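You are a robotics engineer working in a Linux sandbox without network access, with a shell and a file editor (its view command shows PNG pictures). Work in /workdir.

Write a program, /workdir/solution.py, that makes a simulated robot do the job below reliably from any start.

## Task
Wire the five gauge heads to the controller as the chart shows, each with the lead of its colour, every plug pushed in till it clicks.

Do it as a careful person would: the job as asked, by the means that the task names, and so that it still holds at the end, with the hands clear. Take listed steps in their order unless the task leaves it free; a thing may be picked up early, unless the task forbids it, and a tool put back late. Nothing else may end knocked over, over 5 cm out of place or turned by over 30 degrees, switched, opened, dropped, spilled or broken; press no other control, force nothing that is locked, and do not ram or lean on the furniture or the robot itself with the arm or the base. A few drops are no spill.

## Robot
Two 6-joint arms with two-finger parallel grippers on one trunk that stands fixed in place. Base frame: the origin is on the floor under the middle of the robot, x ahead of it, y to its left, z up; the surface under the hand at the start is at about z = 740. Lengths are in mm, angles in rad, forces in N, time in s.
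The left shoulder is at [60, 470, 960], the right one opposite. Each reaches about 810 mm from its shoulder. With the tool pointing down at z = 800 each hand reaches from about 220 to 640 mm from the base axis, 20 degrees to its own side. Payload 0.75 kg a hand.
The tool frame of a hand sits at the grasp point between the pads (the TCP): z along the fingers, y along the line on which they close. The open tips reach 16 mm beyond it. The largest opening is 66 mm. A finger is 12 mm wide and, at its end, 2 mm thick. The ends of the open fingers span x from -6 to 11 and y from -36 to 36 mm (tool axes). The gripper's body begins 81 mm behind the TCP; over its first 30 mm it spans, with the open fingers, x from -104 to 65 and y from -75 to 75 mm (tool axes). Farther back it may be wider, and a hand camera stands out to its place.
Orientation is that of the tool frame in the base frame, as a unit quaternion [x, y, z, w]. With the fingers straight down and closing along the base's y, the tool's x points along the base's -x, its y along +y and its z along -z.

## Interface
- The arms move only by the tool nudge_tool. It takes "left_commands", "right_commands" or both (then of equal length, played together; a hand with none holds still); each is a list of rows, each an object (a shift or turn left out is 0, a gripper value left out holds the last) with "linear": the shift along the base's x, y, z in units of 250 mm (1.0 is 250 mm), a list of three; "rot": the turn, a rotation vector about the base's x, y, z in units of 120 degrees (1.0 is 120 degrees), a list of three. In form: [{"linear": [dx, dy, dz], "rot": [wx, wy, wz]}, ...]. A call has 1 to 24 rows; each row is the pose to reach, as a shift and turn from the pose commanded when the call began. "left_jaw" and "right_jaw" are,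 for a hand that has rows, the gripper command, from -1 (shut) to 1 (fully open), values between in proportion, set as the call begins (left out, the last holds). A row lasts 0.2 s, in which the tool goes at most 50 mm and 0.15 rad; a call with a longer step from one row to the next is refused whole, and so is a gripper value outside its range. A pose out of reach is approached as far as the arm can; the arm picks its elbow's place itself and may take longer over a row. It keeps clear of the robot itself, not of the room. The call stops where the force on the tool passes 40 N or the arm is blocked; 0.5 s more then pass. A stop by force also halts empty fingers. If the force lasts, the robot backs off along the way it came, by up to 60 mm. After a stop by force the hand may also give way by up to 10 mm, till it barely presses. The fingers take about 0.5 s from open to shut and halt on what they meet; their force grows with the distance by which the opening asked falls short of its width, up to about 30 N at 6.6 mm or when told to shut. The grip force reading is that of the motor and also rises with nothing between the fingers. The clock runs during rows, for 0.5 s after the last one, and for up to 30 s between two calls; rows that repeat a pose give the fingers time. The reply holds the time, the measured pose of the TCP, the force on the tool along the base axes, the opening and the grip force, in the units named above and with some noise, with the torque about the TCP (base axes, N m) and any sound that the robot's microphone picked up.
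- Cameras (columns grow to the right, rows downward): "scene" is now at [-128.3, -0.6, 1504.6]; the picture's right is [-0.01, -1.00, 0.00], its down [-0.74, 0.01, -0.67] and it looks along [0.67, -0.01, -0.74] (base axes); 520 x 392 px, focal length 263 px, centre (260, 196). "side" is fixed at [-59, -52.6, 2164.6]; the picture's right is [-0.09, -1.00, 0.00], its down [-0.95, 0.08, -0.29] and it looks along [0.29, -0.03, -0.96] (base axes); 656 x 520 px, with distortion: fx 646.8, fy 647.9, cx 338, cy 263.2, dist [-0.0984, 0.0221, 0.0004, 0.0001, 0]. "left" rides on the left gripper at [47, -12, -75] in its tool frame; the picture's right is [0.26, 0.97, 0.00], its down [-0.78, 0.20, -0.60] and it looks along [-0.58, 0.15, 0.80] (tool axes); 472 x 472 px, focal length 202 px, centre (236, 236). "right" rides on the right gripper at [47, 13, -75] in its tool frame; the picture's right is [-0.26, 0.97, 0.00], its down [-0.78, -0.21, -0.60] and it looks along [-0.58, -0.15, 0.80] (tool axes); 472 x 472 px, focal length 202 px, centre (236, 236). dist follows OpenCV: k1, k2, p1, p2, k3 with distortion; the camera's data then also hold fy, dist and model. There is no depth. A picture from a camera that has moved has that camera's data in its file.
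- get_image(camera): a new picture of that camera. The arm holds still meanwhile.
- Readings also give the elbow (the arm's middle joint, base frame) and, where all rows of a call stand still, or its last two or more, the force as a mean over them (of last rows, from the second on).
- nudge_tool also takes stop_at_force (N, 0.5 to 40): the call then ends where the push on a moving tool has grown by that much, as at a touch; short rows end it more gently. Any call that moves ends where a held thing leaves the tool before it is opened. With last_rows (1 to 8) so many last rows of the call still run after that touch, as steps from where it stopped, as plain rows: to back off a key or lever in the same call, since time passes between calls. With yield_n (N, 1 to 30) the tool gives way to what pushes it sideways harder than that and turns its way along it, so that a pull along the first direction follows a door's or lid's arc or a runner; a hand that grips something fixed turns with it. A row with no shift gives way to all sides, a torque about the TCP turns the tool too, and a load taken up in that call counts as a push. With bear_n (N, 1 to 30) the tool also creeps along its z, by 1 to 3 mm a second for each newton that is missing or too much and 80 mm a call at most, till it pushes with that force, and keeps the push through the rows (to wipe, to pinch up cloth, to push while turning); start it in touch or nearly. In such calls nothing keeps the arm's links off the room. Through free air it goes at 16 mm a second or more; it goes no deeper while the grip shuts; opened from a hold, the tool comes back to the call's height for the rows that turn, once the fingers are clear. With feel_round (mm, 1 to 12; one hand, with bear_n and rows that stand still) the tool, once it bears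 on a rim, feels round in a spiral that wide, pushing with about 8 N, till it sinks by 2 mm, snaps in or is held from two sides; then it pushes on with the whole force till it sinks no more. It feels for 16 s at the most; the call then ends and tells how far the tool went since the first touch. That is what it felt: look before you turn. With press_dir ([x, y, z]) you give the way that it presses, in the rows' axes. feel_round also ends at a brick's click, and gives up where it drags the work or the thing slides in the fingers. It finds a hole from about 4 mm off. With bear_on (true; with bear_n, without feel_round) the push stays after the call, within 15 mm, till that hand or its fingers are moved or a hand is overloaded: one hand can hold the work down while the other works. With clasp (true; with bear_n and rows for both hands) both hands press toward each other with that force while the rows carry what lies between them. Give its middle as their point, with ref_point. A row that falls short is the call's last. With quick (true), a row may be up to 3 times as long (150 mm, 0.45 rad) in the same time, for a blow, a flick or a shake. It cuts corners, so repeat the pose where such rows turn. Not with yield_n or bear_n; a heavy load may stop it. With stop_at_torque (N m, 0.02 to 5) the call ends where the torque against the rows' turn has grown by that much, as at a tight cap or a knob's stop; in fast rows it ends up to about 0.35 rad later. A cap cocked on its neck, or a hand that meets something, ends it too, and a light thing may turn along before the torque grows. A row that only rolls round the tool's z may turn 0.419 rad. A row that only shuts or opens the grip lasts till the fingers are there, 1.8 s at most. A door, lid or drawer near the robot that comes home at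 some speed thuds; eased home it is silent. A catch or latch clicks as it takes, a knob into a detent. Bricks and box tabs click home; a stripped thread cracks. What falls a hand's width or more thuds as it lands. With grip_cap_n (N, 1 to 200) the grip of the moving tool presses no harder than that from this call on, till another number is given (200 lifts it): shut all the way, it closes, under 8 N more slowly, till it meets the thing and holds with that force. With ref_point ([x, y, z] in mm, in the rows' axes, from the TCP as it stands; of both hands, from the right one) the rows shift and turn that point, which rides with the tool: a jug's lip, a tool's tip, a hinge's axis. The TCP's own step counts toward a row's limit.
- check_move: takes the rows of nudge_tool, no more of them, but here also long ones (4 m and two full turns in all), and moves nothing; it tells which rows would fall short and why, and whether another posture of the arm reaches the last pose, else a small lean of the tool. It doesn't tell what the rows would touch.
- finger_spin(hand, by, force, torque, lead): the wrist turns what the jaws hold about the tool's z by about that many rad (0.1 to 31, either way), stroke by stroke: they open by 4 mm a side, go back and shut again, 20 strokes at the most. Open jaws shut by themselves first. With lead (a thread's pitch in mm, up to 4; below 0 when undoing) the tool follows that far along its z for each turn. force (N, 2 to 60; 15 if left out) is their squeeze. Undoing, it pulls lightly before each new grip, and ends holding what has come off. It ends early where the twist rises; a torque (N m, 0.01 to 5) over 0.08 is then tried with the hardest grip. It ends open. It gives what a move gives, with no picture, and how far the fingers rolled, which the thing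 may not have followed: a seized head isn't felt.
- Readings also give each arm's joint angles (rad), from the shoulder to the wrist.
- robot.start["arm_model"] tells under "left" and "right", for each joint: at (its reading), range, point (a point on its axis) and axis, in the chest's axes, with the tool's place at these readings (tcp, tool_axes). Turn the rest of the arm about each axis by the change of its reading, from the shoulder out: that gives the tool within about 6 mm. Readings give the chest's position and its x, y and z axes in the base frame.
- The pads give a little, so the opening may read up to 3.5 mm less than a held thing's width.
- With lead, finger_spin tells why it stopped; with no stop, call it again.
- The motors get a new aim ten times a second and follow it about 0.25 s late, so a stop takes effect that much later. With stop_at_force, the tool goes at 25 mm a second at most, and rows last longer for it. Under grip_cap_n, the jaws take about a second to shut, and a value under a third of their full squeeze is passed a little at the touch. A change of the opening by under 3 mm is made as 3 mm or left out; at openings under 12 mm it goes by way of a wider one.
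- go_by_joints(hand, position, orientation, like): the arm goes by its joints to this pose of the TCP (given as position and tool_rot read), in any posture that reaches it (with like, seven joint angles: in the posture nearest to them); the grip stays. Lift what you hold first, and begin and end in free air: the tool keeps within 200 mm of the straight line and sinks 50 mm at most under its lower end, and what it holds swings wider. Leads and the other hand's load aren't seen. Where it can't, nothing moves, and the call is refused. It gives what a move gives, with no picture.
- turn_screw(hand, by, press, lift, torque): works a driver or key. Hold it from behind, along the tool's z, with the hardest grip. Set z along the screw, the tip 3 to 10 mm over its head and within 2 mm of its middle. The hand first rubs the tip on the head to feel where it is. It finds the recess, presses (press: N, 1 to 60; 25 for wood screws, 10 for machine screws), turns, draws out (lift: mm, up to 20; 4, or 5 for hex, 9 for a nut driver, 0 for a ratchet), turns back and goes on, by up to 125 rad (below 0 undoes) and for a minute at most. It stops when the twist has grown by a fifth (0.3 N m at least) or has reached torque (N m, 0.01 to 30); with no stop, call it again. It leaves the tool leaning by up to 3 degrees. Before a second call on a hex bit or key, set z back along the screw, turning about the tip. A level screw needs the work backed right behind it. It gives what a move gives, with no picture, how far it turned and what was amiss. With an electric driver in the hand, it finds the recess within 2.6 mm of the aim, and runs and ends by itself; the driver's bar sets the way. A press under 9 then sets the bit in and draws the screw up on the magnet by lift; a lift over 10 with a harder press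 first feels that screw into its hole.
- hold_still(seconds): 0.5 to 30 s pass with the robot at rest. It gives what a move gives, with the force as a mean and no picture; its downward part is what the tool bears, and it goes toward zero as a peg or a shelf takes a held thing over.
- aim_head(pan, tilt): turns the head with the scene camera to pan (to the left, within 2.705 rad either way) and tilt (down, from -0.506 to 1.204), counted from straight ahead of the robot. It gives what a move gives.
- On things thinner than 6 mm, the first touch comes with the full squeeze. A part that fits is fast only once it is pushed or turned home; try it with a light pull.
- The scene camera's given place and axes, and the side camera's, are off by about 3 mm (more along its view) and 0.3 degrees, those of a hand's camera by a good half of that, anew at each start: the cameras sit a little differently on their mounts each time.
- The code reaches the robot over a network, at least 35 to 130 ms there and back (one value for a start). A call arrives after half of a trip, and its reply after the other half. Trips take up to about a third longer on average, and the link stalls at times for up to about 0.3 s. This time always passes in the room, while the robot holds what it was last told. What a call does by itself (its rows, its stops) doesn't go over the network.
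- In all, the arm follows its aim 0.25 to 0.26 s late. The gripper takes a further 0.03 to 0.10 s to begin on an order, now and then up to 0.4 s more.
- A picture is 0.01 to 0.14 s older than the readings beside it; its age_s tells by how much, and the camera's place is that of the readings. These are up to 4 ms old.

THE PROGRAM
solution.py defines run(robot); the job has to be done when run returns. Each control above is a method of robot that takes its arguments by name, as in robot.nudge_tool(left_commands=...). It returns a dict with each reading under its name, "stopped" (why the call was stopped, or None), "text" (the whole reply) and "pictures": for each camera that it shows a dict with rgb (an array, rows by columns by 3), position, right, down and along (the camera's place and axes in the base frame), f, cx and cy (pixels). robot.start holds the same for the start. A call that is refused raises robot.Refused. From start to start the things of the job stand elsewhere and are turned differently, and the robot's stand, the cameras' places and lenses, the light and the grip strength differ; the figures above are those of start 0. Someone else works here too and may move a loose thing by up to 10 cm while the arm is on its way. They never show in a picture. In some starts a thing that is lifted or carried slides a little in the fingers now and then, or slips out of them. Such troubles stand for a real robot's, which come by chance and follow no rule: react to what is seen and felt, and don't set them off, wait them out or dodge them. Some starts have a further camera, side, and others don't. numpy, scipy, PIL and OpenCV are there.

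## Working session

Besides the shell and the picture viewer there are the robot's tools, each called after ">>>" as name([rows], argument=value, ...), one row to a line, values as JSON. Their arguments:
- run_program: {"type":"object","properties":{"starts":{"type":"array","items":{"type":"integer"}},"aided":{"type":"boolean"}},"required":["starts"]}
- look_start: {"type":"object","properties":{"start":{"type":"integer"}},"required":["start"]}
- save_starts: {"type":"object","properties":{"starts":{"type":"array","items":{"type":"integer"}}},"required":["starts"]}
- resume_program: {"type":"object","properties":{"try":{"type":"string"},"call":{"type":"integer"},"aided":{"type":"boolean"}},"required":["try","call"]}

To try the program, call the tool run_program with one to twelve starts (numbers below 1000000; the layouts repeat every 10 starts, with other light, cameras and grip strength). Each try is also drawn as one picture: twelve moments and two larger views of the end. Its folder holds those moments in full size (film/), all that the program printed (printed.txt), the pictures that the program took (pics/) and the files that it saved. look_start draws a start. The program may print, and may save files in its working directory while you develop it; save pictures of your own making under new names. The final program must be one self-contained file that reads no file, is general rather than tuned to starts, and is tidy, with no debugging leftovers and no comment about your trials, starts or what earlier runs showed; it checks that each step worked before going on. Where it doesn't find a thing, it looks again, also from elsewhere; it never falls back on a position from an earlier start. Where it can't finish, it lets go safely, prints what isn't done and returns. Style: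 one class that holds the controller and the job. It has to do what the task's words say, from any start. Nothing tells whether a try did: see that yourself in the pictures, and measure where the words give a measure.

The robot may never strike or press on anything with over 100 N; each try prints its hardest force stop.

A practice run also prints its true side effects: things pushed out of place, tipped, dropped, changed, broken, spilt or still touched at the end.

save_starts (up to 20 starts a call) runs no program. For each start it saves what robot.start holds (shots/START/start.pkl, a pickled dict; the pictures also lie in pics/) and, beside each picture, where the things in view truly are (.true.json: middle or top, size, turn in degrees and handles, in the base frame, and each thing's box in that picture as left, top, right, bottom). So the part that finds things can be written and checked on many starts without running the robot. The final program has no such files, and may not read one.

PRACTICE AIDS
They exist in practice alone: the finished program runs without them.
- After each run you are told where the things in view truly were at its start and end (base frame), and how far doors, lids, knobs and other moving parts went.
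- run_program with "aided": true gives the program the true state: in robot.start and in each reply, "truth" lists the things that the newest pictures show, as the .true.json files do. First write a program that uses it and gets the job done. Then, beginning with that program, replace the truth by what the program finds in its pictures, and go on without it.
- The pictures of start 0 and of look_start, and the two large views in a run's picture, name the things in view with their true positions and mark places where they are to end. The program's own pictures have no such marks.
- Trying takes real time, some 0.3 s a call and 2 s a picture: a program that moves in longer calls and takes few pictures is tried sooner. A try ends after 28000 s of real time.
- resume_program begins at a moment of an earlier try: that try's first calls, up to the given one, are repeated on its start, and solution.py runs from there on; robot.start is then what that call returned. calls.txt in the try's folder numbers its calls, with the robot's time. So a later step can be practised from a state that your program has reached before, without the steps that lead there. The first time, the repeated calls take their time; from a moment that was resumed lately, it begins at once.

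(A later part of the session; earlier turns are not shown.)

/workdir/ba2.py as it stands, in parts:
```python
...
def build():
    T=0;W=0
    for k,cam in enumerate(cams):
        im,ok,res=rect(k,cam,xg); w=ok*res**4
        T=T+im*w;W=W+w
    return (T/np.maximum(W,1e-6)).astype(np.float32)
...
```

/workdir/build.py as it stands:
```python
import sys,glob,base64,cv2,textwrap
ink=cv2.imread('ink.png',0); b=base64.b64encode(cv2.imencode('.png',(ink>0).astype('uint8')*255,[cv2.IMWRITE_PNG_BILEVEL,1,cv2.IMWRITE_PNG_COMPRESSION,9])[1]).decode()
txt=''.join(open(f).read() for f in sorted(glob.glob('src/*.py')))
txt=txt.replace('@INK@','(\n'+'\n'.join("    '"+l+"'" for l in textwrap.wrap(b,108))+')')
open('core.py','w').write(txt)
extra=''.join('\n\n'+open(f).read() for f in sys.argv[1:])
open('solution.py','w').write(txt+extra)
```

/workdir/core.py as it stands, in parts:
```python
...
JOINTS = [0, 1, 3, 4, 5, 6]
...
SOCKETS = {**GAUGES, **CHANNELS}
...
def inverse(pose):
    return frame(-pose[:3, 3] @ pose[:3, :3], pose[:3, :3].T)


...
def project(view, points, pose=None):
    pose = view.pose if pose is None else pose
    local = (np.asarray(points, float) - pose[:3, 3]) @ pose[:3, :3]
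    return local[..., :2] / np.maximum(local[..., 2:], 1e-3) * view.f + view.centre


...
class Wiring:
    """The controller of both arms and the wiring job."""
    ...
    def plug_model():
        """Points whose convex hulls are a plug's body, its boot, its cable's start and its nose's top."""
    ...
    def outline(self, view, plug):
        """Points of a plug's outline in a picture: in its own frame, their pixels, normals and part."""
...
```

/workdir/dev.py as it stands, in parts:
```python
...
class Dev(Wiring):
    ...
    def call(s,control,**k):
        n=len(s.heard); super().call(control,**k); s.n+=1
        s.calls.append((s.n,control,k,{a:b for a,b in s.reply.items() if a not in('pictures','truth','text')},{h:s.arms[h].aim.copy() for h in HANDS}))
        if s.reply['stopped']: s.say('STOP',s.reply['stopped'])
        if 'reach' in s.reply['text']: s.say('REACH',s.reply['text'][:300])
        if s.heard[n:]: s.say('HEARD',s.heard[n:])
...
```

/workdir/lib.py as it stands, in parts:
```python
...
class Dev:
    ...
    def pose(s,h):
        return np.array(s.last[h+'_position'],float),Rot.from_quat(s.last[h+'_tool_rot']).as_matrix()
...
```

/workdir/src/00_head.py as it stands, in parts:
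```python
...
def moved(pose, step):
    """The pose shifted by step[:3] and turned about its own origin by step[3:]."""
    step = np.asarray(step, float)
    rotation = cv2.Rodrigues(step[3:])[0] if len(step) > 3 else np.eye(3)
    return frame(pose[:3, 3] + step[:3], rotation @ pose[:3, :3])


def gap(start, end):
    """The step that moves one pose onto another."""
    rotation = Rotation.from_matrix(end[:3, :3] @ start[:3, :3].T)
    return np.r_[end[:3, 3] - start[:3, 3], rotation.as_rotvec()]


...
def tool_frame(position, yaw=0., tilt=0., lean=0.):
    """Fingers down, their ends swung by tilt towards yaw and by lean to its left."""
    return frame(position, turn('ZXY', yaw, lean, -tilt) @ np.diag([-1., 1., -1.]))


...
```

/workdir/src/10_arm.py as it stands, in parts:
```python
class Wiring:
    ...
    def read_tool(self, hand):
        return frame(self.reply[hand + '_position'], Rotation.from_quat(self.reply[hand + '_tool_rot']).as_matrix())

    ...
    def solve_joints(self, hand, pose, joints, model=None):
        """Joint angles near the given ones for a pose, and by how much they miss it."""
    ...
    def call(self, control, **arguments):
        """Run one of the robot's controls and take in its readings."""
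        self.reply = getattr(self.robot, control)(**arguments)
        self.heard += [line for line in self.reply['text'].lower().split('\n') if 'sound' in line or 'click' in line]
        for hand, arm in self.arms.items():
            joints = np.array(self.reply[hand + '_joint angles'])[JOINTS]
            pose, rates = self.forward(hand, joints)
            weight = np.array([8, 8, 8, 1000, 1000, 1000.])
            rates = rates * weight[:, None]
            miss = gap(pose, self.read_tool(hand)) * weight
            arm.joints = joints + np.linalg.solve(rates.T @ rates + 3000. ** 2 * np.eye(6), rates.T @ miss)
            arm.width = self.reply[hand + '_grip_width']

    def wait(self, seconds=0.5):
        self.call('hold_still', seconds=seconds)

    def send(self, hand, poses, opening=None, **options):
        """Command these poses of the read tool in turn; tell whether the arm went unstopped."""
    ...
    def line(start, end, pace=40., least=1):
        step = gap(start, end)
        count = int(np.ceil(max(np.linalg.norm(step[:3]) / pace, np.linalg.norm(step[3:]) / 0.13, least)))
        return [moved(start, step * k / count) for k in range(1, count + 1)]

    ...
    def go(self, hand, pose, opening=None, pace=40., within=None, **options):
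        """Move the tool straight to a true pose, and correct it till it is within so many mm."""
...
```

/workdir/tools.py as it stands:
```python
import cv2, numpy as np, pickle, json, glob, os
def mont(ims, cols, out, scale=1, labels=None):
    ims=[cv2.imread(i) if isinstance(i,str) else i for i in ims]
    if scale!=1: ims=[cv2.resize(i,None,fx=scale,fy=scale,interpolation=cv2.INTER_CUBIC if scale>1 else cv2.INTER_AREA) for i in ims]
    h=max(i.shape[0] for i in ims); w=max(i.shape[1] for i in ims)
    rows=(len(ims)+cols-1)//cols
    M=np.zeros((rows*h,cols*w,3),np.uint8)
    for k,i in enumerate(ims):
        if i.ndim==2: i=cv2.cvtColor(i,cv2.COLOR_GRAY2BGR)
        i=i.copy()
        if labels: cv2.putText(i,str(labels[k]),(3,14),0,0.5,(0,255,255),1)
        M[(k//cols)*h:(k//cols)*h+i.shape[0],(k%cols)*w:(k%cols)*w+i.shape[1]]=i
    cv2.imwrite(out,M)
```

```bash
cd /workdir && cat runs/008_start2/log.txt
```

```text
[3 t5 r6] coarse [516. -61. 795.   0.]
[6 t8 r11] rig left n 12 score 5.1 jump [-4.41 -9.26  1.77] [-1.08 -1.23 -0.71] misfit 0.5 local-global [ 0.    0.   -0.01]
[9 t11 r15] Traceback (most recent call last):
  File "solution.py", line 703, in run
    setup(w); w.look('scene'); P={c:sorted(plugs(w,c),key=lambda p:-p[1,3]) for c in('red','green','yellow','blue')}
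    ~~~~~^^^
  File "solution.py", line 678, in setup
    ok=w.go(h,tool_frame([w.rig[0,3]+x,y,z],yaw,tilt)); w.sight_rig(w.look(h))
                                                        ~~~~~~~~~~~^^^^^^^^^^^
  File "solution.py", line 661, in sight_rig
    r=super().sight_rig(view,least)
  File "solution.py", line 520, in sight_rig
    fit = self.fit_front(view, min(2 * blur, 30), doubt)
  File "solution.py", line 461, in fit_front
    stages = [(8, 2.)] * (reach > 10) + stages
             ~~~~~~~~~~^~~~~~~~~~~~~~
TypeError: can't multiply sequence by non-int of type 'numpy.bool'
```

```bash
cd /workdir && sed -i 's/stages = \[(8, 2.)\] \* (reach > 10) + stages/stages.insert(0, (min(reach, 8), 2.))/' src/20_see.py && python build.py dev.py e7.py
```

```text
(no output)
```

>>> run_program(starts=[2], aided=true)

```text
start 2: the program ran to its end; ended at 112 s after 102 calls; force stops 1, the hardest at 40 N; side effects: none; picture: runs/009_start2/film.png
truly, at the start (base frame, mm): red gauge lead middle [342.0, -136.0, 744.0]; red gauge plug middle [343.0, 139.0, 747.0], turned 1.0 degrees; red gauge plug middle [351.0, -411.0, 747.0], turned -178.0 degrees; blue gauge lead middle [225.0, -98.0, 743.0]; blue gauge plug middle [205.0, 178.0, 747.0], turned 4.0 degrees; blue gauge plug middle [245.0, -374.0, 747.0], turned -176.0 degrees; yellow gauge lead middle [452.0, -117.0, 743.0]; yellow gauge plug middle [429.0, 158.0, 747.0], turned 5.0 degrees; yellow gauge plug middle [475.0, -393.0, 747.0], turned -175.0 degrees; green gauge lead middle [358.0, -18.0, 744.0]; green gauge plug middle [352.0, 257.0, 747.0], turned 4.0 degrees; green gauge plug middle [370.0, -293.0, 747.0], turned -175.0 degrees; white gauge lead middle [290.0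, -135.0, 743.0]; white gauge plug middle [289.0, 141.0, 747.0], turned 0.0 degrees; white gauge plug middle [291.0, -412.0, 747.0], turned -180.0 degrees
truly, at the end (base frame, mm): red gauge lead middle [377.0, 48.0, 745.0]; red gauge plug middle [500.0, 250.0, 778.0], turned -88.0 degrees; red gauge plug middle [349.0, -222.0, 747.0], turned -178.0 degrees; blue gauge lead middle [225.0, -98.0, 743.0]; blue gauge plug middle [205.0, 178.0, 747.0], turned 4.0 degrees; blue gauge plug middle [245.0, -374.0, 747.0], turned -176.0 degrees; yellow gauge lead middle [452.0, -117.0, 743.0]; yellow gauge plug middle [429.0, 158.0, 747.0], turned 5.0 degrees; yellow gauge plug middle [475.0, -393.0, 747.0], turned -175.0 degrees; green gauge lead middle [358.0, -10.0, 743.0]; green gauge plug middle [353.0, 264.0, 747.0], turned 8.0 degrees; green gauge plug middle [370.0, -284.0, 747.0], turned -174.0 degrees; white gauge lead middle [290.0, -135.0, 743.0]; white gauge plug middle [289.0, 141.0, 747.0], turned 0.0 degrees; white gauge plug middle [291.0, -412.0, 747.0], turned -180.0 degrees; clipboard middle [716.0, -600.0, 749.0], turned -95.0 degrees
ERR
```

```bash
cd /workdir && cut -c1-200 runs/009_start2/log.txt | head -120
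```

```text
[3 t5 r6] coarse [516. -61. 795.   0.]
[6 t8 r10] rig left n 12 score 5.0 jump [-3.8  -9.25  2.46] [-1.08 -0.98 -0.69] misfit 0.3 local-global [-0.  0. -0.]
[9 t11 r14] rig left n 8 score 3.4 jump [-3.67 -0.03 -1.32] [ 0.09 -0.38 -0.27] misfit 0.5 local-global [0.09 0.04 0.05]
[12 t14 r17] rig left n 7 score 3.0 jump [-1.2   0.58 -1.17] [-0.01  0.01 -0.06] misfit 0.5 local-global [-0.16 -0.09  0.2 ]
[15 t18 r22] rig left n 10 score 4.2 jump [ 1.38 -0.66  1.52] [-0.1   0.18  0.06] misfit 0.9 local-global [-0.1  -0.03 -0.01]
[18 t21 r26] rig left n 14 score 6.2 jump [0.65 0.04 0.25] [0.05 0.05 0.12] misfit 1.0 local-global [-0.18 -0.2  -0.03]
[21 t24 r31] rig left n 8 score 3.4 jump [ 0.55 -0.13  0.18] [0.04 0.06 0.08] misfit 0.9 local-global [-0.18 -0.07  0.04]
[25 t30 r38] rig right n 15 score 6.0 jump [10.31 -5.17  0.53] [ 4.93  4.78 -8.01] misfit 0.5 local-global [ 0.02 -0.01  0.02]
[28 t33 r42] rig right n 13 score 5.1 jump [1.29 0.13 0.11] [ 0.25 -0.02  0.26] misfit 1.0 local-global [ 0.03 -0.14 -0.12]
[31 t36 r46] rig right n 10 score 4.0 jump [0.01 2.36 0.06] [0.02 0.15 0.24] misfit 1.0 local-global [ 0.09 -0.35  0.1 ]
[34 t40 r50] rig right n 18 score 7.7 jump [-0.44 -2.49 -0.2 ] [ 0.04  0.23 -0.14] misfit 1.4 local-global [0.05 0.36 0.03]
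[37 t43 r55] rig right n 18 score 7.7 jump [ 0.23 -0.04  0.32] [-0.03 -0.01 -0.09] misfit 0.6 local-global [-0.01  0.15 -0.15]
[40 t46 r59] rig right n 13 score 5.5 jump [-0.31  0.46 -0.04] [0.11 0.08 0.11] misfit 1.2 local-global [ 0.21 -0.38  0.09]
[41 t49 r62] rig [517.35 -57.86 795.41  -0.01] sag [ 0.44  0.55 -1.35  0.75]
[41 t49 r62] left [ 0.78  0.03  0.47 -1.57 -1.68  0.98] [ 0.82 -0.93 -0.8 ] [0.12 0.06 0.  ] [-0.3   0.98  0.31]
[41 t49 r62] right [-2.36 -0.52  0.68  6.95 -0.15  2.52] [-3.28 -1.09  2.56] [-0.22  0.14  0.02] [ 0.25 -1.06 -0.49]
[46 t54 r71] table [343.  136.4 747. ] [91.  0.  0.] fit [345.3 140.7 748.3] [91.2 -1.8  0.3] 0.875
[51 t60 r83] down [-1.64  1.14 -2.13  0.    0.01  0.  ] [-3.6, 6.8, -4.0]
[52 t61 r86] grip 14.9
[55 t63 r93] held q0.87 [  7.3   0.7 -11.5] [ 0.3 -1.4 -1.3] sd [0.12 0.37 0.21]
[60 t70 r119] rig left n 6 score 2.7 jump [0.43 0.01 0.22] [-0.    0.04 -0.03] misfit 1.6 local-global [0.03 0.05 0.01]
[60 t70 r119] held q0.90 [  4.1  -0.4 -10. ] [-0.1  0.3 -1.5] sd [0.39 0.12 0.25]
[63 t72 r124] rig NOT seen left
[63 t72 r124] held q0.90 [ 4.1 -0.4 -9.8] [-0.3  1.3 -2. ] sd [0.38 0.11 0.22]
[64 t73 r128] go tip [-19.81  -0.73  -2.94] [-0.16 -0.06 -0.15] F [-9.0, 7.6, 4.6] w 14.9
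[65 t74 r132] fine tip [-15.72  -0.21  -0.49] [ 0.34 -0.64 -0.85] F [-9.6, 6.4, 4.4] w 14.9
[66 t75 r135] fine tip [-12.48  -0.43   1.12] [-0.05 -0.89  0.05] F [-10.5, 8.1, 3.9] w 14.9
[67 t76 r138] fine tip [-9.45 -0.65 -1.5 ] [-0.16 -0.95  0.48] F [-10.3, 6.3, 6.6] w 14.9
[68 t77 r142] fine tip [-6.42 -0.91  1.03] [ 0.04 -1.58  0.29] F [-8.7, 5.1, 5.1] w 14.9
[70 t78 r146] rig NOT seen left
[70 t78 r146] held q0.80 [ 4.1 -0.4 -9.8] [ 0.1 -1.4 -2.8] sd [0.38 0.11 0.2 ]
[70 t78 r146] seen tip [-5.54  0.16  2.63] [-0.73 -4.46  0.66] F [-6.0, 4.8, 4.8] w 14.9
[71 t79 r149] fine tip [-4.89  1.14  0.57] [-0.34 -4.21  0.43] F [-10.9, 6.2, 5.1] w 14.9
[72 t80 r152] fine tip [-3.53  0.79 -0.1 ] [-0.27 -4.24  0.37] F [-11.5, 6.5, 5.1] w 14.9
[73 t81 r154] push tip [-2.26 -0.01 -0.65] [-0.51 -4.2   0.4 ] F [-15.3, 7.7, 9.3] w 14.9
[74 t82 r156] push tip [-2.12 -0.08 -0.61] [-0.47 -4.16  0.47] F [-22.5, 11.0, 11.1] w 14.9
[75 t83 r158] push tip [-1.71 -0.14 -3.34] [-0.35 -3.87  0.55] F [-28.3, 12.7, 12.5] w 14.9
[76 t84 r163] push tip [-0.48 -0.31 -6.11] [-0.2  -3.6   0.45] F [-27.2, 9.7, 11.9] w 14.9
[78 t85 r167] held q0.82 [ 2.1 -0.4 -8.6] [ -0.4 -13.1  -2. ] sd [0.29 0.09 0.17]
[79 t86 r169] push tip [ 0.22 -0.19 -7.44] [ 0.1  -3.56  0.14] F [-29.5, 11.7, 9.4] w 14.9
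[80 t87 r172] push tip [ 1.33 -0.16 -9.79] [ 0.19 -3.29  0.24] F [-32.4, 12.0, 8.7] w 14.9
[81 t88 r175] push tip [  3.46  -0.27 -12.78] [ 0.35 -2.94  0.28] F [-34.4, 13.4, 8.1] w 14.9
[82 t89 r179] push tip [  4.46  -0.25 -14.17] [ 0.4  -2.84  0.31] F [-33.1, 13.1, 8.2] w 14.9
[83 t90 r182] push tip [  5.83  -0.47 -15.77] [ 0.51 -2.72  0.22] F [-34.1, 12.4, 6.2] w 14.9
[84 t91 r186] push tip [  7.48  -0.63 -16.92] [ 0.5  -2.45  0.19] F [-35.2, 12.9, 4.5] w 14.9
[85 t92 r189] push tip [  8.96  -0.75 -18.24] [ 0.51 -2.34  0.15] F [-37.2, 12.2, 4.0] w 14.9
[86 t93 r192] push tip [ 10.55  -0.72 -19.58] [ 0.59 -2.21  0.12] F [-37.1, 11.6, 4.7] w 14.9
[87 t94 r195] push tip [ 14.23  -0.56 -19.63] [ 0.5  -2.33  0.19] F [-25.4, 11.5, 1.3] w 15.2
[88 t96 r200] STOP stopped in row 2 (left hand): the force on the tool passed its limit at 40 N (the readings are from after the stop); the commanded pose is now the measured one
[89 t96 r202] push tip [ 17.77   0.65 -17.39] [ 0.87 -2.56  1.12] F [-16.8, 9.6, 10.9] w 14.9
[91 t98 r205] rig NOT seen left
[91 t98 r205] held q0.41 [ 1.6 -0.3 -8.4] [ 1.7 -5.3 -2.2] sd [0.57 0.18 0.36]
[91 t98 r205] end tip [ 15.11   1.21 -14.56] [ 1.55 -6.42  2.66] F [-17.5, 9.7, 11.0] w 14.9
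[91 t98 r205] ['[500.4 251.  775. ] [0. 0. 0.]', '[ 348.9 -218.4  747. ] [-88.   0.   0.]']
[96 t103 r216] ['[497.4 249.9 778. ] [2. 0. 0.]', '[ 348.9 -219.4  747. ] [-88.   0.   0.]']
[102 t112 r227] Traceback (most recent call last):
  File "solution.py", line 709, in run
    f=w.fit_plug(v,w.likeness(v.rgb,col),plug,[8,8,4,.03,.05,.1],v.free,reaches=(14,8,5,3,2)); v.fit=f; w.say('table',show(plug),'fit',show(f.pose),f.quality)
                                                                                                                                            ^^^^^^
AttributeError: 'NoneType' object has no attribute 'pose'
```

```bash
cd /workdir && cat > viewrun.py <<'EOF'
import sys
from tools import *
from core import *
run=sys.argv[1]; D=pickle.load(open(f'runs/{run}/dump.pkl','rb')); sel=[int(a) for a in sys.argv[4:]]; Z=float(sys.argv[2]); half=int(sys.argv[3]); ims=[];lab=[]
w=Wiring.__new__(Wiring); w.plug_parts=w.plug_model()
for v in D['views']:
    if v.n not in sel: continue
    f=glob.glob(f'runs/{run}/pics/{v.n:03d}_*.png')[0]; im=cv2.imread(f); fit=getattr(v,'fit',None)
    u=project(v,fit.pose[:3,3]).astype(int) if fit is not None and half<200 else np.array([236,236]) if half>=200 else np.array([236,185])
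    im=cv2.getRectSubPix(im,(2*half+1,2*half+1),tuple(map(float,u))); im=cv2.resize(im,None,fx=Z,fy=Z,interpolation=cv2.INTER_CUBIC)
    dot=lambda q,c,r=1:cv2.circle(im,tuple(((q-u+half+.5)*Z-.5).round().astype(int)),r,c,-1)
    if fit is not None:
        for q in w.outline(v,fit.pose)[1]: dot(q,(255,0,255))
        if Z>3:
            for q in fit.edges: dot(q,(255,255,0))
    if hasattr(v,'front'):
        for q in v.front.pixels: dot(q,(0,255,0),3)
    if v.camera!='scene':
        P=v.front.pose if hasattr(v,'front') else inverse(D['rig'])@v.pose
        for y in SOCKETS.values():
            c=np.array([(0,y+a,b) for a,b in[(-6.4,-4.4),(6.4,-4.4),(6.4,4.4),(-6.4,4.4)]])
            if (c[0]-P[:3,3])@P[:3,2]>20: cv2.polylines(im,[((project(v,c,P)-u+half+.5)*Z-.5).round().astype(np.int32)],True,(0,255,255),1)
        im=im[::-1,::-1].copy()
    ims.append(im); lab.append(v.n)
mont(ims,min(len(ims),max(1,int(1900//ims[0].shape[1]))),'tmp/a.png',1,lab)
EOF
ls runs/009_start2/pics | head -40 | tr '\n' ' '; python viewrun.py 009_start2 5 60 60 63 70 78 91 96
```

```text
000_left.json 000_left.png 000_right.json 000_right.png 000_scene.json 000_scene.png 000_side.json 000_side.png 003_scene.json 003_scene.png 006_left.json 006_left.png 010_left.json 010_left.png 013_left.json 013_left.png 017_left.json 017_left.png 020_left.json 020_left.png 024_left.json 024_left.png 029_right.json 029_right.png 032_right.json 032_right.png 036_right.json 036_right.png 039_right.json 039_right.png 043_right.json 043_right.png 046_right.json 046_right.png 049_scene.json 049_scene.png 054_left.json 054_left.png 064_left.json 064_left.png Traceback (most recent call last):
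  File "/workdir/viewrun.py", line 8, in <module>
    f=glob.glob(f'runs/{run}/pics/{v.n:03d}_*.png')[0]; im=cv2.imread(f); fit=getattr(v,'fit',None)
      ~~~~~~~~~~~~~~~~~~~~~~~~~~~~~~~~~~~~~~~~~~~~~^^^
IndexError: list index out of range
```

View /workdir/tmp/a.png

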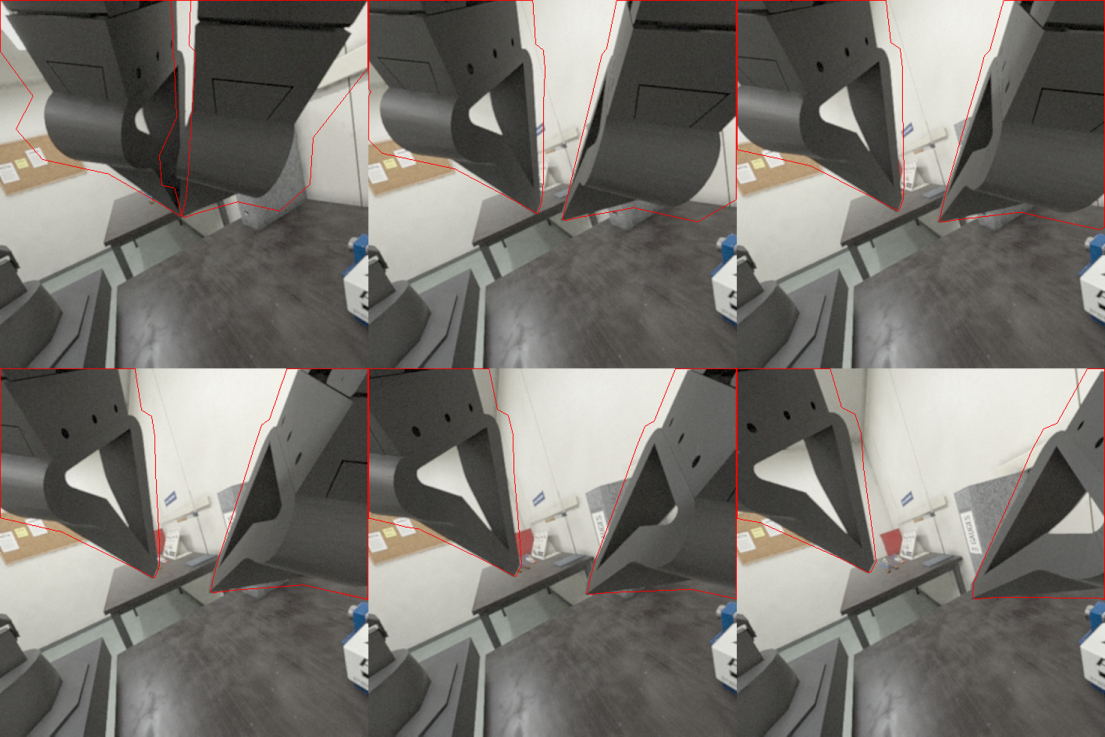

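```bash
cd /workdir && python - <<'EOF'
s=open('viewrun.py').read()
s=s.replace("for v in D['views']:\n","FS=[f for f in sorted(glob.glob(f'runs/{run}/pics/*.png')) if '/000_' not in f][-len(D['views']):]\nfor v,f in zip(D['views'],FS):\n").replace("f=glob.glob(f'runs/{run}/pics/{v.n:03d}_*.png')[0]; ","")
open('viewrun.py','w').write(s)
EOF
python viewrun.py 009_start2 5 60 60 63 70 78 91 96; sed -n 60,70p runs/009_start2/calls.txt | cut -c1-150
```

```text
60 69.5 s get_image
61 70.4 s nudge_tool
62 71.5 s hold_still
63 71.5 s get_image
64 73.0 s nudge_tool
65 74.0 s nudge_tool
66 74.9 s nudge_tool
67 75.9 s nudge_tool
68 77.0 s nudge_tool
69 78.1 s hold_still
70 78.1 s get_image
```

View /workdir/tmp/a.png

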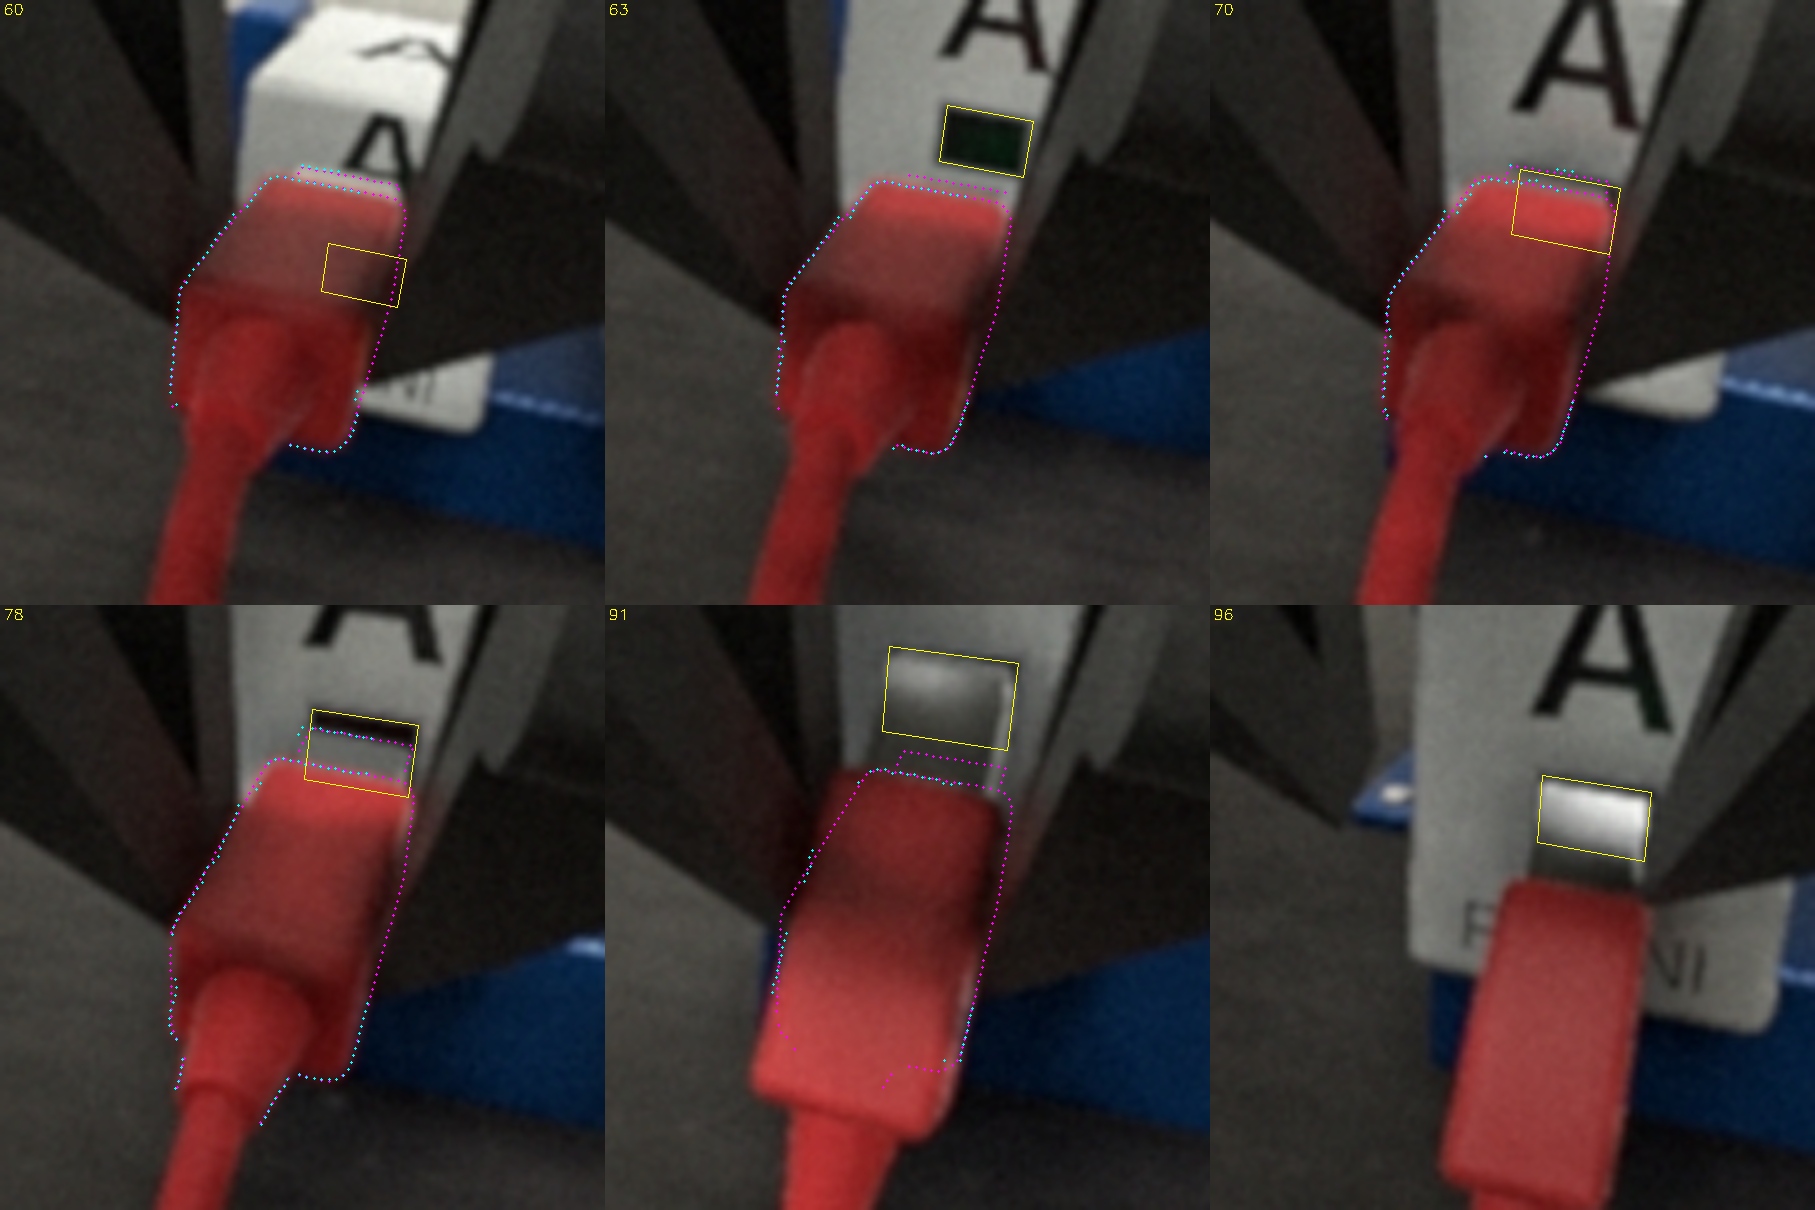

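```bash
cd /workdir
cat > t15.py <<'EOF'
from tools import *
from core import *
import sys
D=pickle.load(open(f'runs/{sys.argv[1]}/dump.pkl','rb')); h=sys.argv[2]; a,b=int(sys.argv[3]),int(sys.argv[4])
f=lambda v:' '.join(f'{x*1000:5.1f}' for x in v); prev=None
for n,c,k,r,aim in D['calls']:
    q=np.array(r[h+'_joint angles'])[JOINTS]
    if prev is not None and a<=n<=b: print(n,c[:4],len(k.get(h+'_commands',[])),'daim',f(aim[h]-prev[1]),'| dq',f(q-prev[0]),'| lag',f(aim[h]-q),r[h+'_position'],r[h+'_wrist_force'],r[h+'_moment'])
    prev=q,aim[h]
print(q)
Q=np.array([np.array(r[h+'_joint angles'])[JOINTS] for n,c,k,r,aim in D['calls']])
for j in range(6):
    u=np.unique(Q[:,j]); ps=np.arange(1.2,2.6,.0002)/1000; s=np.abs(np.exp(2j*np.pi*u[:,None]/ps).mean(0)); print(j,len(u),ps[s.argmax()],s.max().round(2))
EOF
python t15.py 009_start2 left 57 87
```

```text
57 nudg 2 daim -269.8 -582.3 1007.0 -728.8 -1226.1 -1037.6 | dq -64.0  90.0 -105.0  23.0 -28.0 -96.0 | lag  62.2 -92.5 102.9 -39.5  23.4 112.9 [454.7, 259.0, 836.4] [-11.1, 6.9, 2.8] [0.09, 0.0, 0.02]
58 nudg 1 daim -60.3 118.1 -127.0  34.8 -11.3 -102.1 | dq  -2.0  13.0  -5.0  -2.0  14.0  -1.0 | lag   3.9  12.6 -19.1  -2.7  -1.9  11.7 [455.0, 261.9, 831.8] [-8.7, 8.2, 3.8] [-0.33, -0.04, -0.18]
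59 hold 0 daim   1.8  14.8  -4.6  -2.6  18.3   2.1 | dq   2.0   1.0  -2.0   0.0   2.0   0.0 | lag   3.7  26.4 -21.7  -5.2  14.4  13.8 [455.4, 261.8, 831.6] [-9.9, 9.2, 2.4] [-0.25, -0.07, -0.22]
61 nudg 1 daim   0.0   0.0   0.0   0.0   0.0   0.0 | dq   1.0  84.0  -5.0 -216.0 -25.0 233.0 | lag   2.7 -57.6 -16.7 210.8  39.4 -219.2 [462.2, 262.3, 805.7] [-9.2, 6.7, 4.7] [0.25, 0.0, 0.23]
62 hold 0 daim   2.6  91.3  -8.6 -236.9 -32.9 248.2 | dq   0.0   5.0  -1.0 -14.0   0.0   9.0 | lag   5.3  28.7 -24.3 -12.2   6.5  20.0 [463.0, 261.6, 804.6] [-10.0, 7.5, 6.0] [0.2, 0.01, 0.2]
64 nudg 3 daim   0.0   0.0   0.0   0.0   0.0   0.0 | dq  -5.0  27.0 -21.0 -65.0   6.0  53.0 | lag  10.3   1.7  -3.3  52.8   0.5 -33.0 [472.2, 261.3, 802.0] [-9.0, 7.6, 4.6] [-0.36, 0.12, -0.16]
65 nudg 2 daim  -6.0  22.3 -22.3 -45.0  17.2  30.9 | dq  -5.0   0.0  -6.0 -17.0   0.0  -6.0 | lag   9.3  23.9 -19.6  24.8  17.7   3.8 [476.1, 262.4, 804.1] [-9.6, 6.4, 4.4] [-0.09, 0.06, 0.0]
66 nudg 2 daim  -3.1  -0.0  -8.1 -15.4   4.5  -0.0 | dq  -2.0   3.0 -12.0  12.0   7.0   2.0 | lag   8.2  20.9 -15.7  -2.5  15.3   1.8 [479.3, 261.6, 805.4] [-10.5, 8.1, 3.9] [-0.26, 0.07, -0.29]
67 nudg 2 daim  -5.5   6.6  -9.6  -0.0   0.7  15.7 | dq  -2.0  14.0 -12.0  -4.0   1.0   9.0 | lag   4.7  13.5 -13.3   1.5  14.9   8.5 [482.3, 261.3, 802.9] [-10.3, 6.3, 6.6] [-0.18, 0.08, -0.06]
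68 nudg 2 daim  -3.6   8.6 -10.4   1.6  -0.0   0.0 | dq  -1.0   0.0  -5.0 -17.0   4.0   8.0 | lag   2.1  22.1 -18.7  20.0  10.9   0.5 [485.2, 261.3, 805.1] [-8.7, 5.1, 5.1] [-0.24, 0.05, -0.07]
69 hold 0 daim  -3.9   1.8  -5.6 -11.7   0.0  -0.0 | dq  -2.0   0.0   0.0  -4.0   0.0   4.0 | lag   0.2  24.0 -24.4  12.3  11.0  -3.5 [486.4, 262.1, 805.3] [-6.0, 4.8, 4.8] [0.15, -0.02, 0.12]
71 nudg 2 daim   0.0   0.0   0.0   0.0   0.0   0.0 | dq  -4.0   5.0  -4.0   6.0   0.0 -14.0 | lag   4.2  19.0 -20.4   6.3  11.0  10.5 [486.8, 263.0, 803.2] [-10.9, 6.2, 5.1] [0.24, -0.1, 0.22]
72 nudg 2 daim  -1.7   9.2  -5.0 -14.1  -0.0   0.0 | dq  -1.0   5.0  -5.0   0.0   0.0  -3.0 | lag   3.4  23.2 -20.4  -7.8  10.9  13.5 [488.2, 262.7, 802.6] [-11.5, 6.5, 5.1] [0.28, -0.09, 0.17]
73 nudg 2 daim  -1.9   6.6  -8.6  -2.5  -0.0   0.0 | dq  -2.0   4.0  -5.0   3.0  -4.0  -2.0 | lag   3.6  25.8 -24.0 -13.3  14.9  15.5 [489.4, 261.9, 802.2] [-15.3, 7.7, 9.3] [0.05, 0.01, 0.1]
74 nudg 2 daim  -3.8   4.1  -8.7   7.0  -0.9 -11.2 | dq   0.0   0.0  -2.0   5.0   2.0  -4.0 | lag  -0.2  29.9 -30.7 -11.3  12.0   8.4 [489.5, 261.7, 802.1] [-22.5, 11.0, 11.1] [-0.02, -0.14, -0.06]
75 nudg 2 daim  -3.8   4.2  -8.7   7.1  -0.9 -11.3 | dq   0.0   9.0  -5.0   9.0   0.0  -8.0 | lag  -4.0  25.1 -34.4 -13.2  11.2   5.1 [490.2, 261.7, 799.7] [-28.3, 12.7, 12.5] [-0.07, -0.09, -0.07]
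76 nudg 2 daim  -3.7   4.2  -8.8   7.2  -0.8 -11.3 | dq  -2.0   8.0  -9.0   7.0  -2.0 -11.0 | lag  -5.7  21.3 -34.2 -12.9  12.4   4.7 [491.3, 261.7, 796.8] [-27.2, 9.7, 11.9] [0.11, 0.0, 0.24]
77 hold 0 daim  -3.7   4.2  -8.8   7.4  -0.7 -11.4 | dq   0.0   4.0   0.0  -9.0   0.0   5.0 | lag  -9.4  21.6 -43.1   3.4  11.6 -11.7 [491.6, 261.9, 796.0] [-25.7, 8.5, 10.6] [0.18, -0.04, 0.26]
79 nudg 2 daim   0.0   0.0   0.0   0.0   0.0   0.0 | dq  -2.0   2.0  -2.0   6.0   0.0 -10.0 | lag  -7.4  19.6 -41.1  -2.6  11.6  -1.7 [491.8, 261.8, 795.9] [-29.5, 11.7, 9.4] [0.24, -0.11, 0.05]
80 nudg 2 daim  -3.6   4.3  -8.9   7.5  -0.7 -11.5 | dq  -1.0   7.0  -8.0  12.0   0.0 -12.0 | lag -10.0  16.9 -42.0  -7.1  10.9  -1.2 [493.3, 261.9, 793.2] [-32.4, 12.0, 8.7] [0.24, -0.08, 0.05]
81 nudg 2 daim  -3.6   4.3  -9.0   7.6  -0.6 -11.6 | dq  -4.0  12.0 -13.0  17.0   0.0 -20.0 | lag  -9.6   9.2 -37.9 -16.5  10.3   7.2 [495.1, 261.7, 790.5] [-34.4, 13.4, 8.1] [0.05, -0.07, -0.09]
82 nudg 2 daim  -3.6   4.3  -9.0   7.7  -0.6 -11.7 | dq  -2.0   5.0  -5.0   4.0   0.0  -5.0 | lag -11.2   8.5 -41.9 -12.8   9.7   0.6 [496.2, 261.5, 789.0] [-33.1, 13.1, 8.2] [0.15, -0.05, -0.03]
83 nudg 2 daim  -3.5   4.4  -9.1   7.8  -0.5 -11.7 | dq  -1.0   7.0  -7.0   5.0  -1.0  -9.0 | lag -13.7   5.9 -44.0 -10.0  10.2  -2.2 [497.6, 261.5, 787.6] [-34.1, 12.4, 6.2] [0.24, -0.08, 0.02]
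84 nudg 2 daim  -3.5   4.4  -9.1   7.9  -0.4 -11.8 | dq  -4.0   5.0  -9.0  17.0  -2.0 -20.0 | lag -13.2   5.2 -44.1 -19.1  11.8   6.0 [499.1, 261.3, 786.5] [-35.2, 12.9, 4.5] [0.24, -0.06, 0.02]
85 nudg 2 daim  -3.5   4.4  -9.2   8.0  -0.4 -11.9 | dq  -2.0   6.0  -7.0   6.0  -2.0  -9.0 | lag -14.7   3.7 -46.3 -17.0  13.4   3.2 [500.4, 261.5, 785.3] [-37.2, 12.2, 4.0] [0.21, -0.09, -0.01]
86 nudg 2 daim  -3.4   4.5  -9.3   8.1  -0.3 -11.9 | dq  -3.0   6.0  -7.0   8.0   0.0 -11.0 | lag -15.1   2.1 -48.6 -16.9  13.1   2.2 [502.2, 261.3, 783.9] [-37.1, 11.6, 4.7] [0.24, -0.06, 0.01]
87 nudg 2 daim  -3.4   4.5  -9.3   8.2  -0.3 -12.0 | dq  -5.0   6.0 -12.0   4.0  -2.0  -8.0 | lag -13.5   0.6 -45.9 -12.7  14.8  -1.8 [505.6, 261.7, 783.8] [-25.4, 11.5, 1.3] [-0.14, -0.73, -0.02]
[ 0.162 -0.335  2.286 -0.009  1.033  0.175]
0 47 0.0023411999999998745 0.59
1 54 0.002342599999999874 0.53
2 58 0.0017451999999999399 0.51
3 52 0.002341799999999874 0.57
4 44 0.002341799999999874 0.57
5 51 0.002342199999999874 0.48
```

```bash
cd /workdir && sed -i 's/weight = np.array(\[8, 8, 8, 1000, 1000, 1000.\])/weight = np.array([12, 12, 12, 1500, 1500, 1500.])/; s/3000\. \*\* 2/1600. ** 2/' src/10_arm.py && cat > e8.py <<'EOF'
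def run(robot):
    w=Dev(robot); h='left'; arm=w.arms[h]; rec=[]
    w.go('right',tool_frame([330,-430,950],0,10))
    for base in ([420,60,830],[420,250,830]):
      for mode in ['n1','n4','gbj','zero','small']:
        w.go(h,tool_frame(np.array(base)+[-15,0,15],0,35)); w.go(h,tool_frame(base,0,35),pace=5)
        for k in range(14):
            T=moved(arm.command,[0 if mode=='zero' else 0.7 if mode=='small' else 2.5,0,0])
            if mode=='gbj':
                w.call('go_by_joints',hand=h,position=T[:3,3].tolist(),orientation=Rotation.from_matrix(T[:3,:3]).as_quat().tolist()); arm.command=T; arm.aim=w.solve_joints(h,T,arm.aim)[0]
            else: w.send(h,w.line(arm.command,T,least=4 if mode=='n4' else 1))
            a=(gap(T,w.read_tool(h)),arm.aim-arm.joints,w.reply[h+'_wrist_force']+w.reply[h+'_moment'],w.reply['clock'])
            b=None
            if k%4==3: w.wait(); b=gap(T,w.read_tool(h))
            rec.append((base[1],mode,k,a,b,arm.joints))
    pickle.dump(rec,open('rec.pkl','wb'))
EOF
python build.py dev.py e8.py
```

```text
(no output)
```

>>> run_program(starts=[2])

```text
start 2: the program ran to its end; ended at 193 s after 191 calls; force stops 0; side effects: none; picture: runs/010_start2/film.png
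truly, at the start (base frame, mm): red gauge lead middle [342.0, -136.0, 744.0]; red gauge plug middle [343.0, 139.0, 747.0], turned 1.0 degrees; red gauge plug middle [351.0, -411.0, 747.0], turned -178.0 degrees; blue gauge lead middle [225.0, -98.0, 743.0]; blue gauge plug middle [205.0, 178.0, 747.0], turned 4.0 degrees; blue gauge plug middle [245.0, -374.0, 747.0], turned -176.0 degrees; yellow gauge lead middle [452.0, -117.0, 743.0]; yellow gauge plug middle [429.0, 158.0, 747.0], turned 5.0 degrees; yellow gauge plug middle [475.0, -393.0, 747.0], turned -175.0 degrees; green gauge lead middle [358.0, -18.0, 744.0]; green gauge plug middle [352.0, 257.0, 747.0], turned 4.0 degrees; green gauge plug middle [370.0, -293.0, 747.0], turned -175.0 degrees; white gauge lead middle [290.0, -135.0, 743.0]; white gauge plug middle [289.0, 141.0, 747.0], turned 0.0 degrees; white gauge plug middle [291.0, -412.0, 747.0], turned -180.0 degrees
truly, at the end (base frame, mm): red gauge lead middle [342.0, -136.0, 744.0]; red gauge plug middle [343.0, 139.0, 747.0], turned 1.0 degrees; red gauge plug middle [351.0, -411.0, 747.0], turned -178.0 degrees; blue gauge lead middle [225.0, -98.0, 743.0]; blue gauge plug middle [205.0, 178.0, 747.0], turned 4.0 degrees; blue gauge plug middle [245.0, -374.0, 747.0], turned -176.0 degrees; yellow gauge lead middle [452.0, -117.0, 743.0]; yellow gauge plug middle [429.0, 158.0, 747.0], turned 5.0 degrees; yellow gauge plug middle [475.0, -393.0, 747.0], turned -175.0 degrees; green gauge lead middle [358.0, -18.0, 744.0]; green gauge plug middle [352.0, 257.0, 747.0], turned 4.0 degrees; green gauge plug middle [370.0, -293.0, 747.0], turned -175.0 degrees; white gauge lead middle [290.0, -135.0, 743.0]; white gauge plug middle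 [289.0, 141.0, 747.0], turned 0.0 degrees; white gauge plug middle [291.0, -412.0, 747.0], turned -180.0 degrees; wiring chart middle [735.0, -91.0, 873.0], turned -87.0 degrees
```

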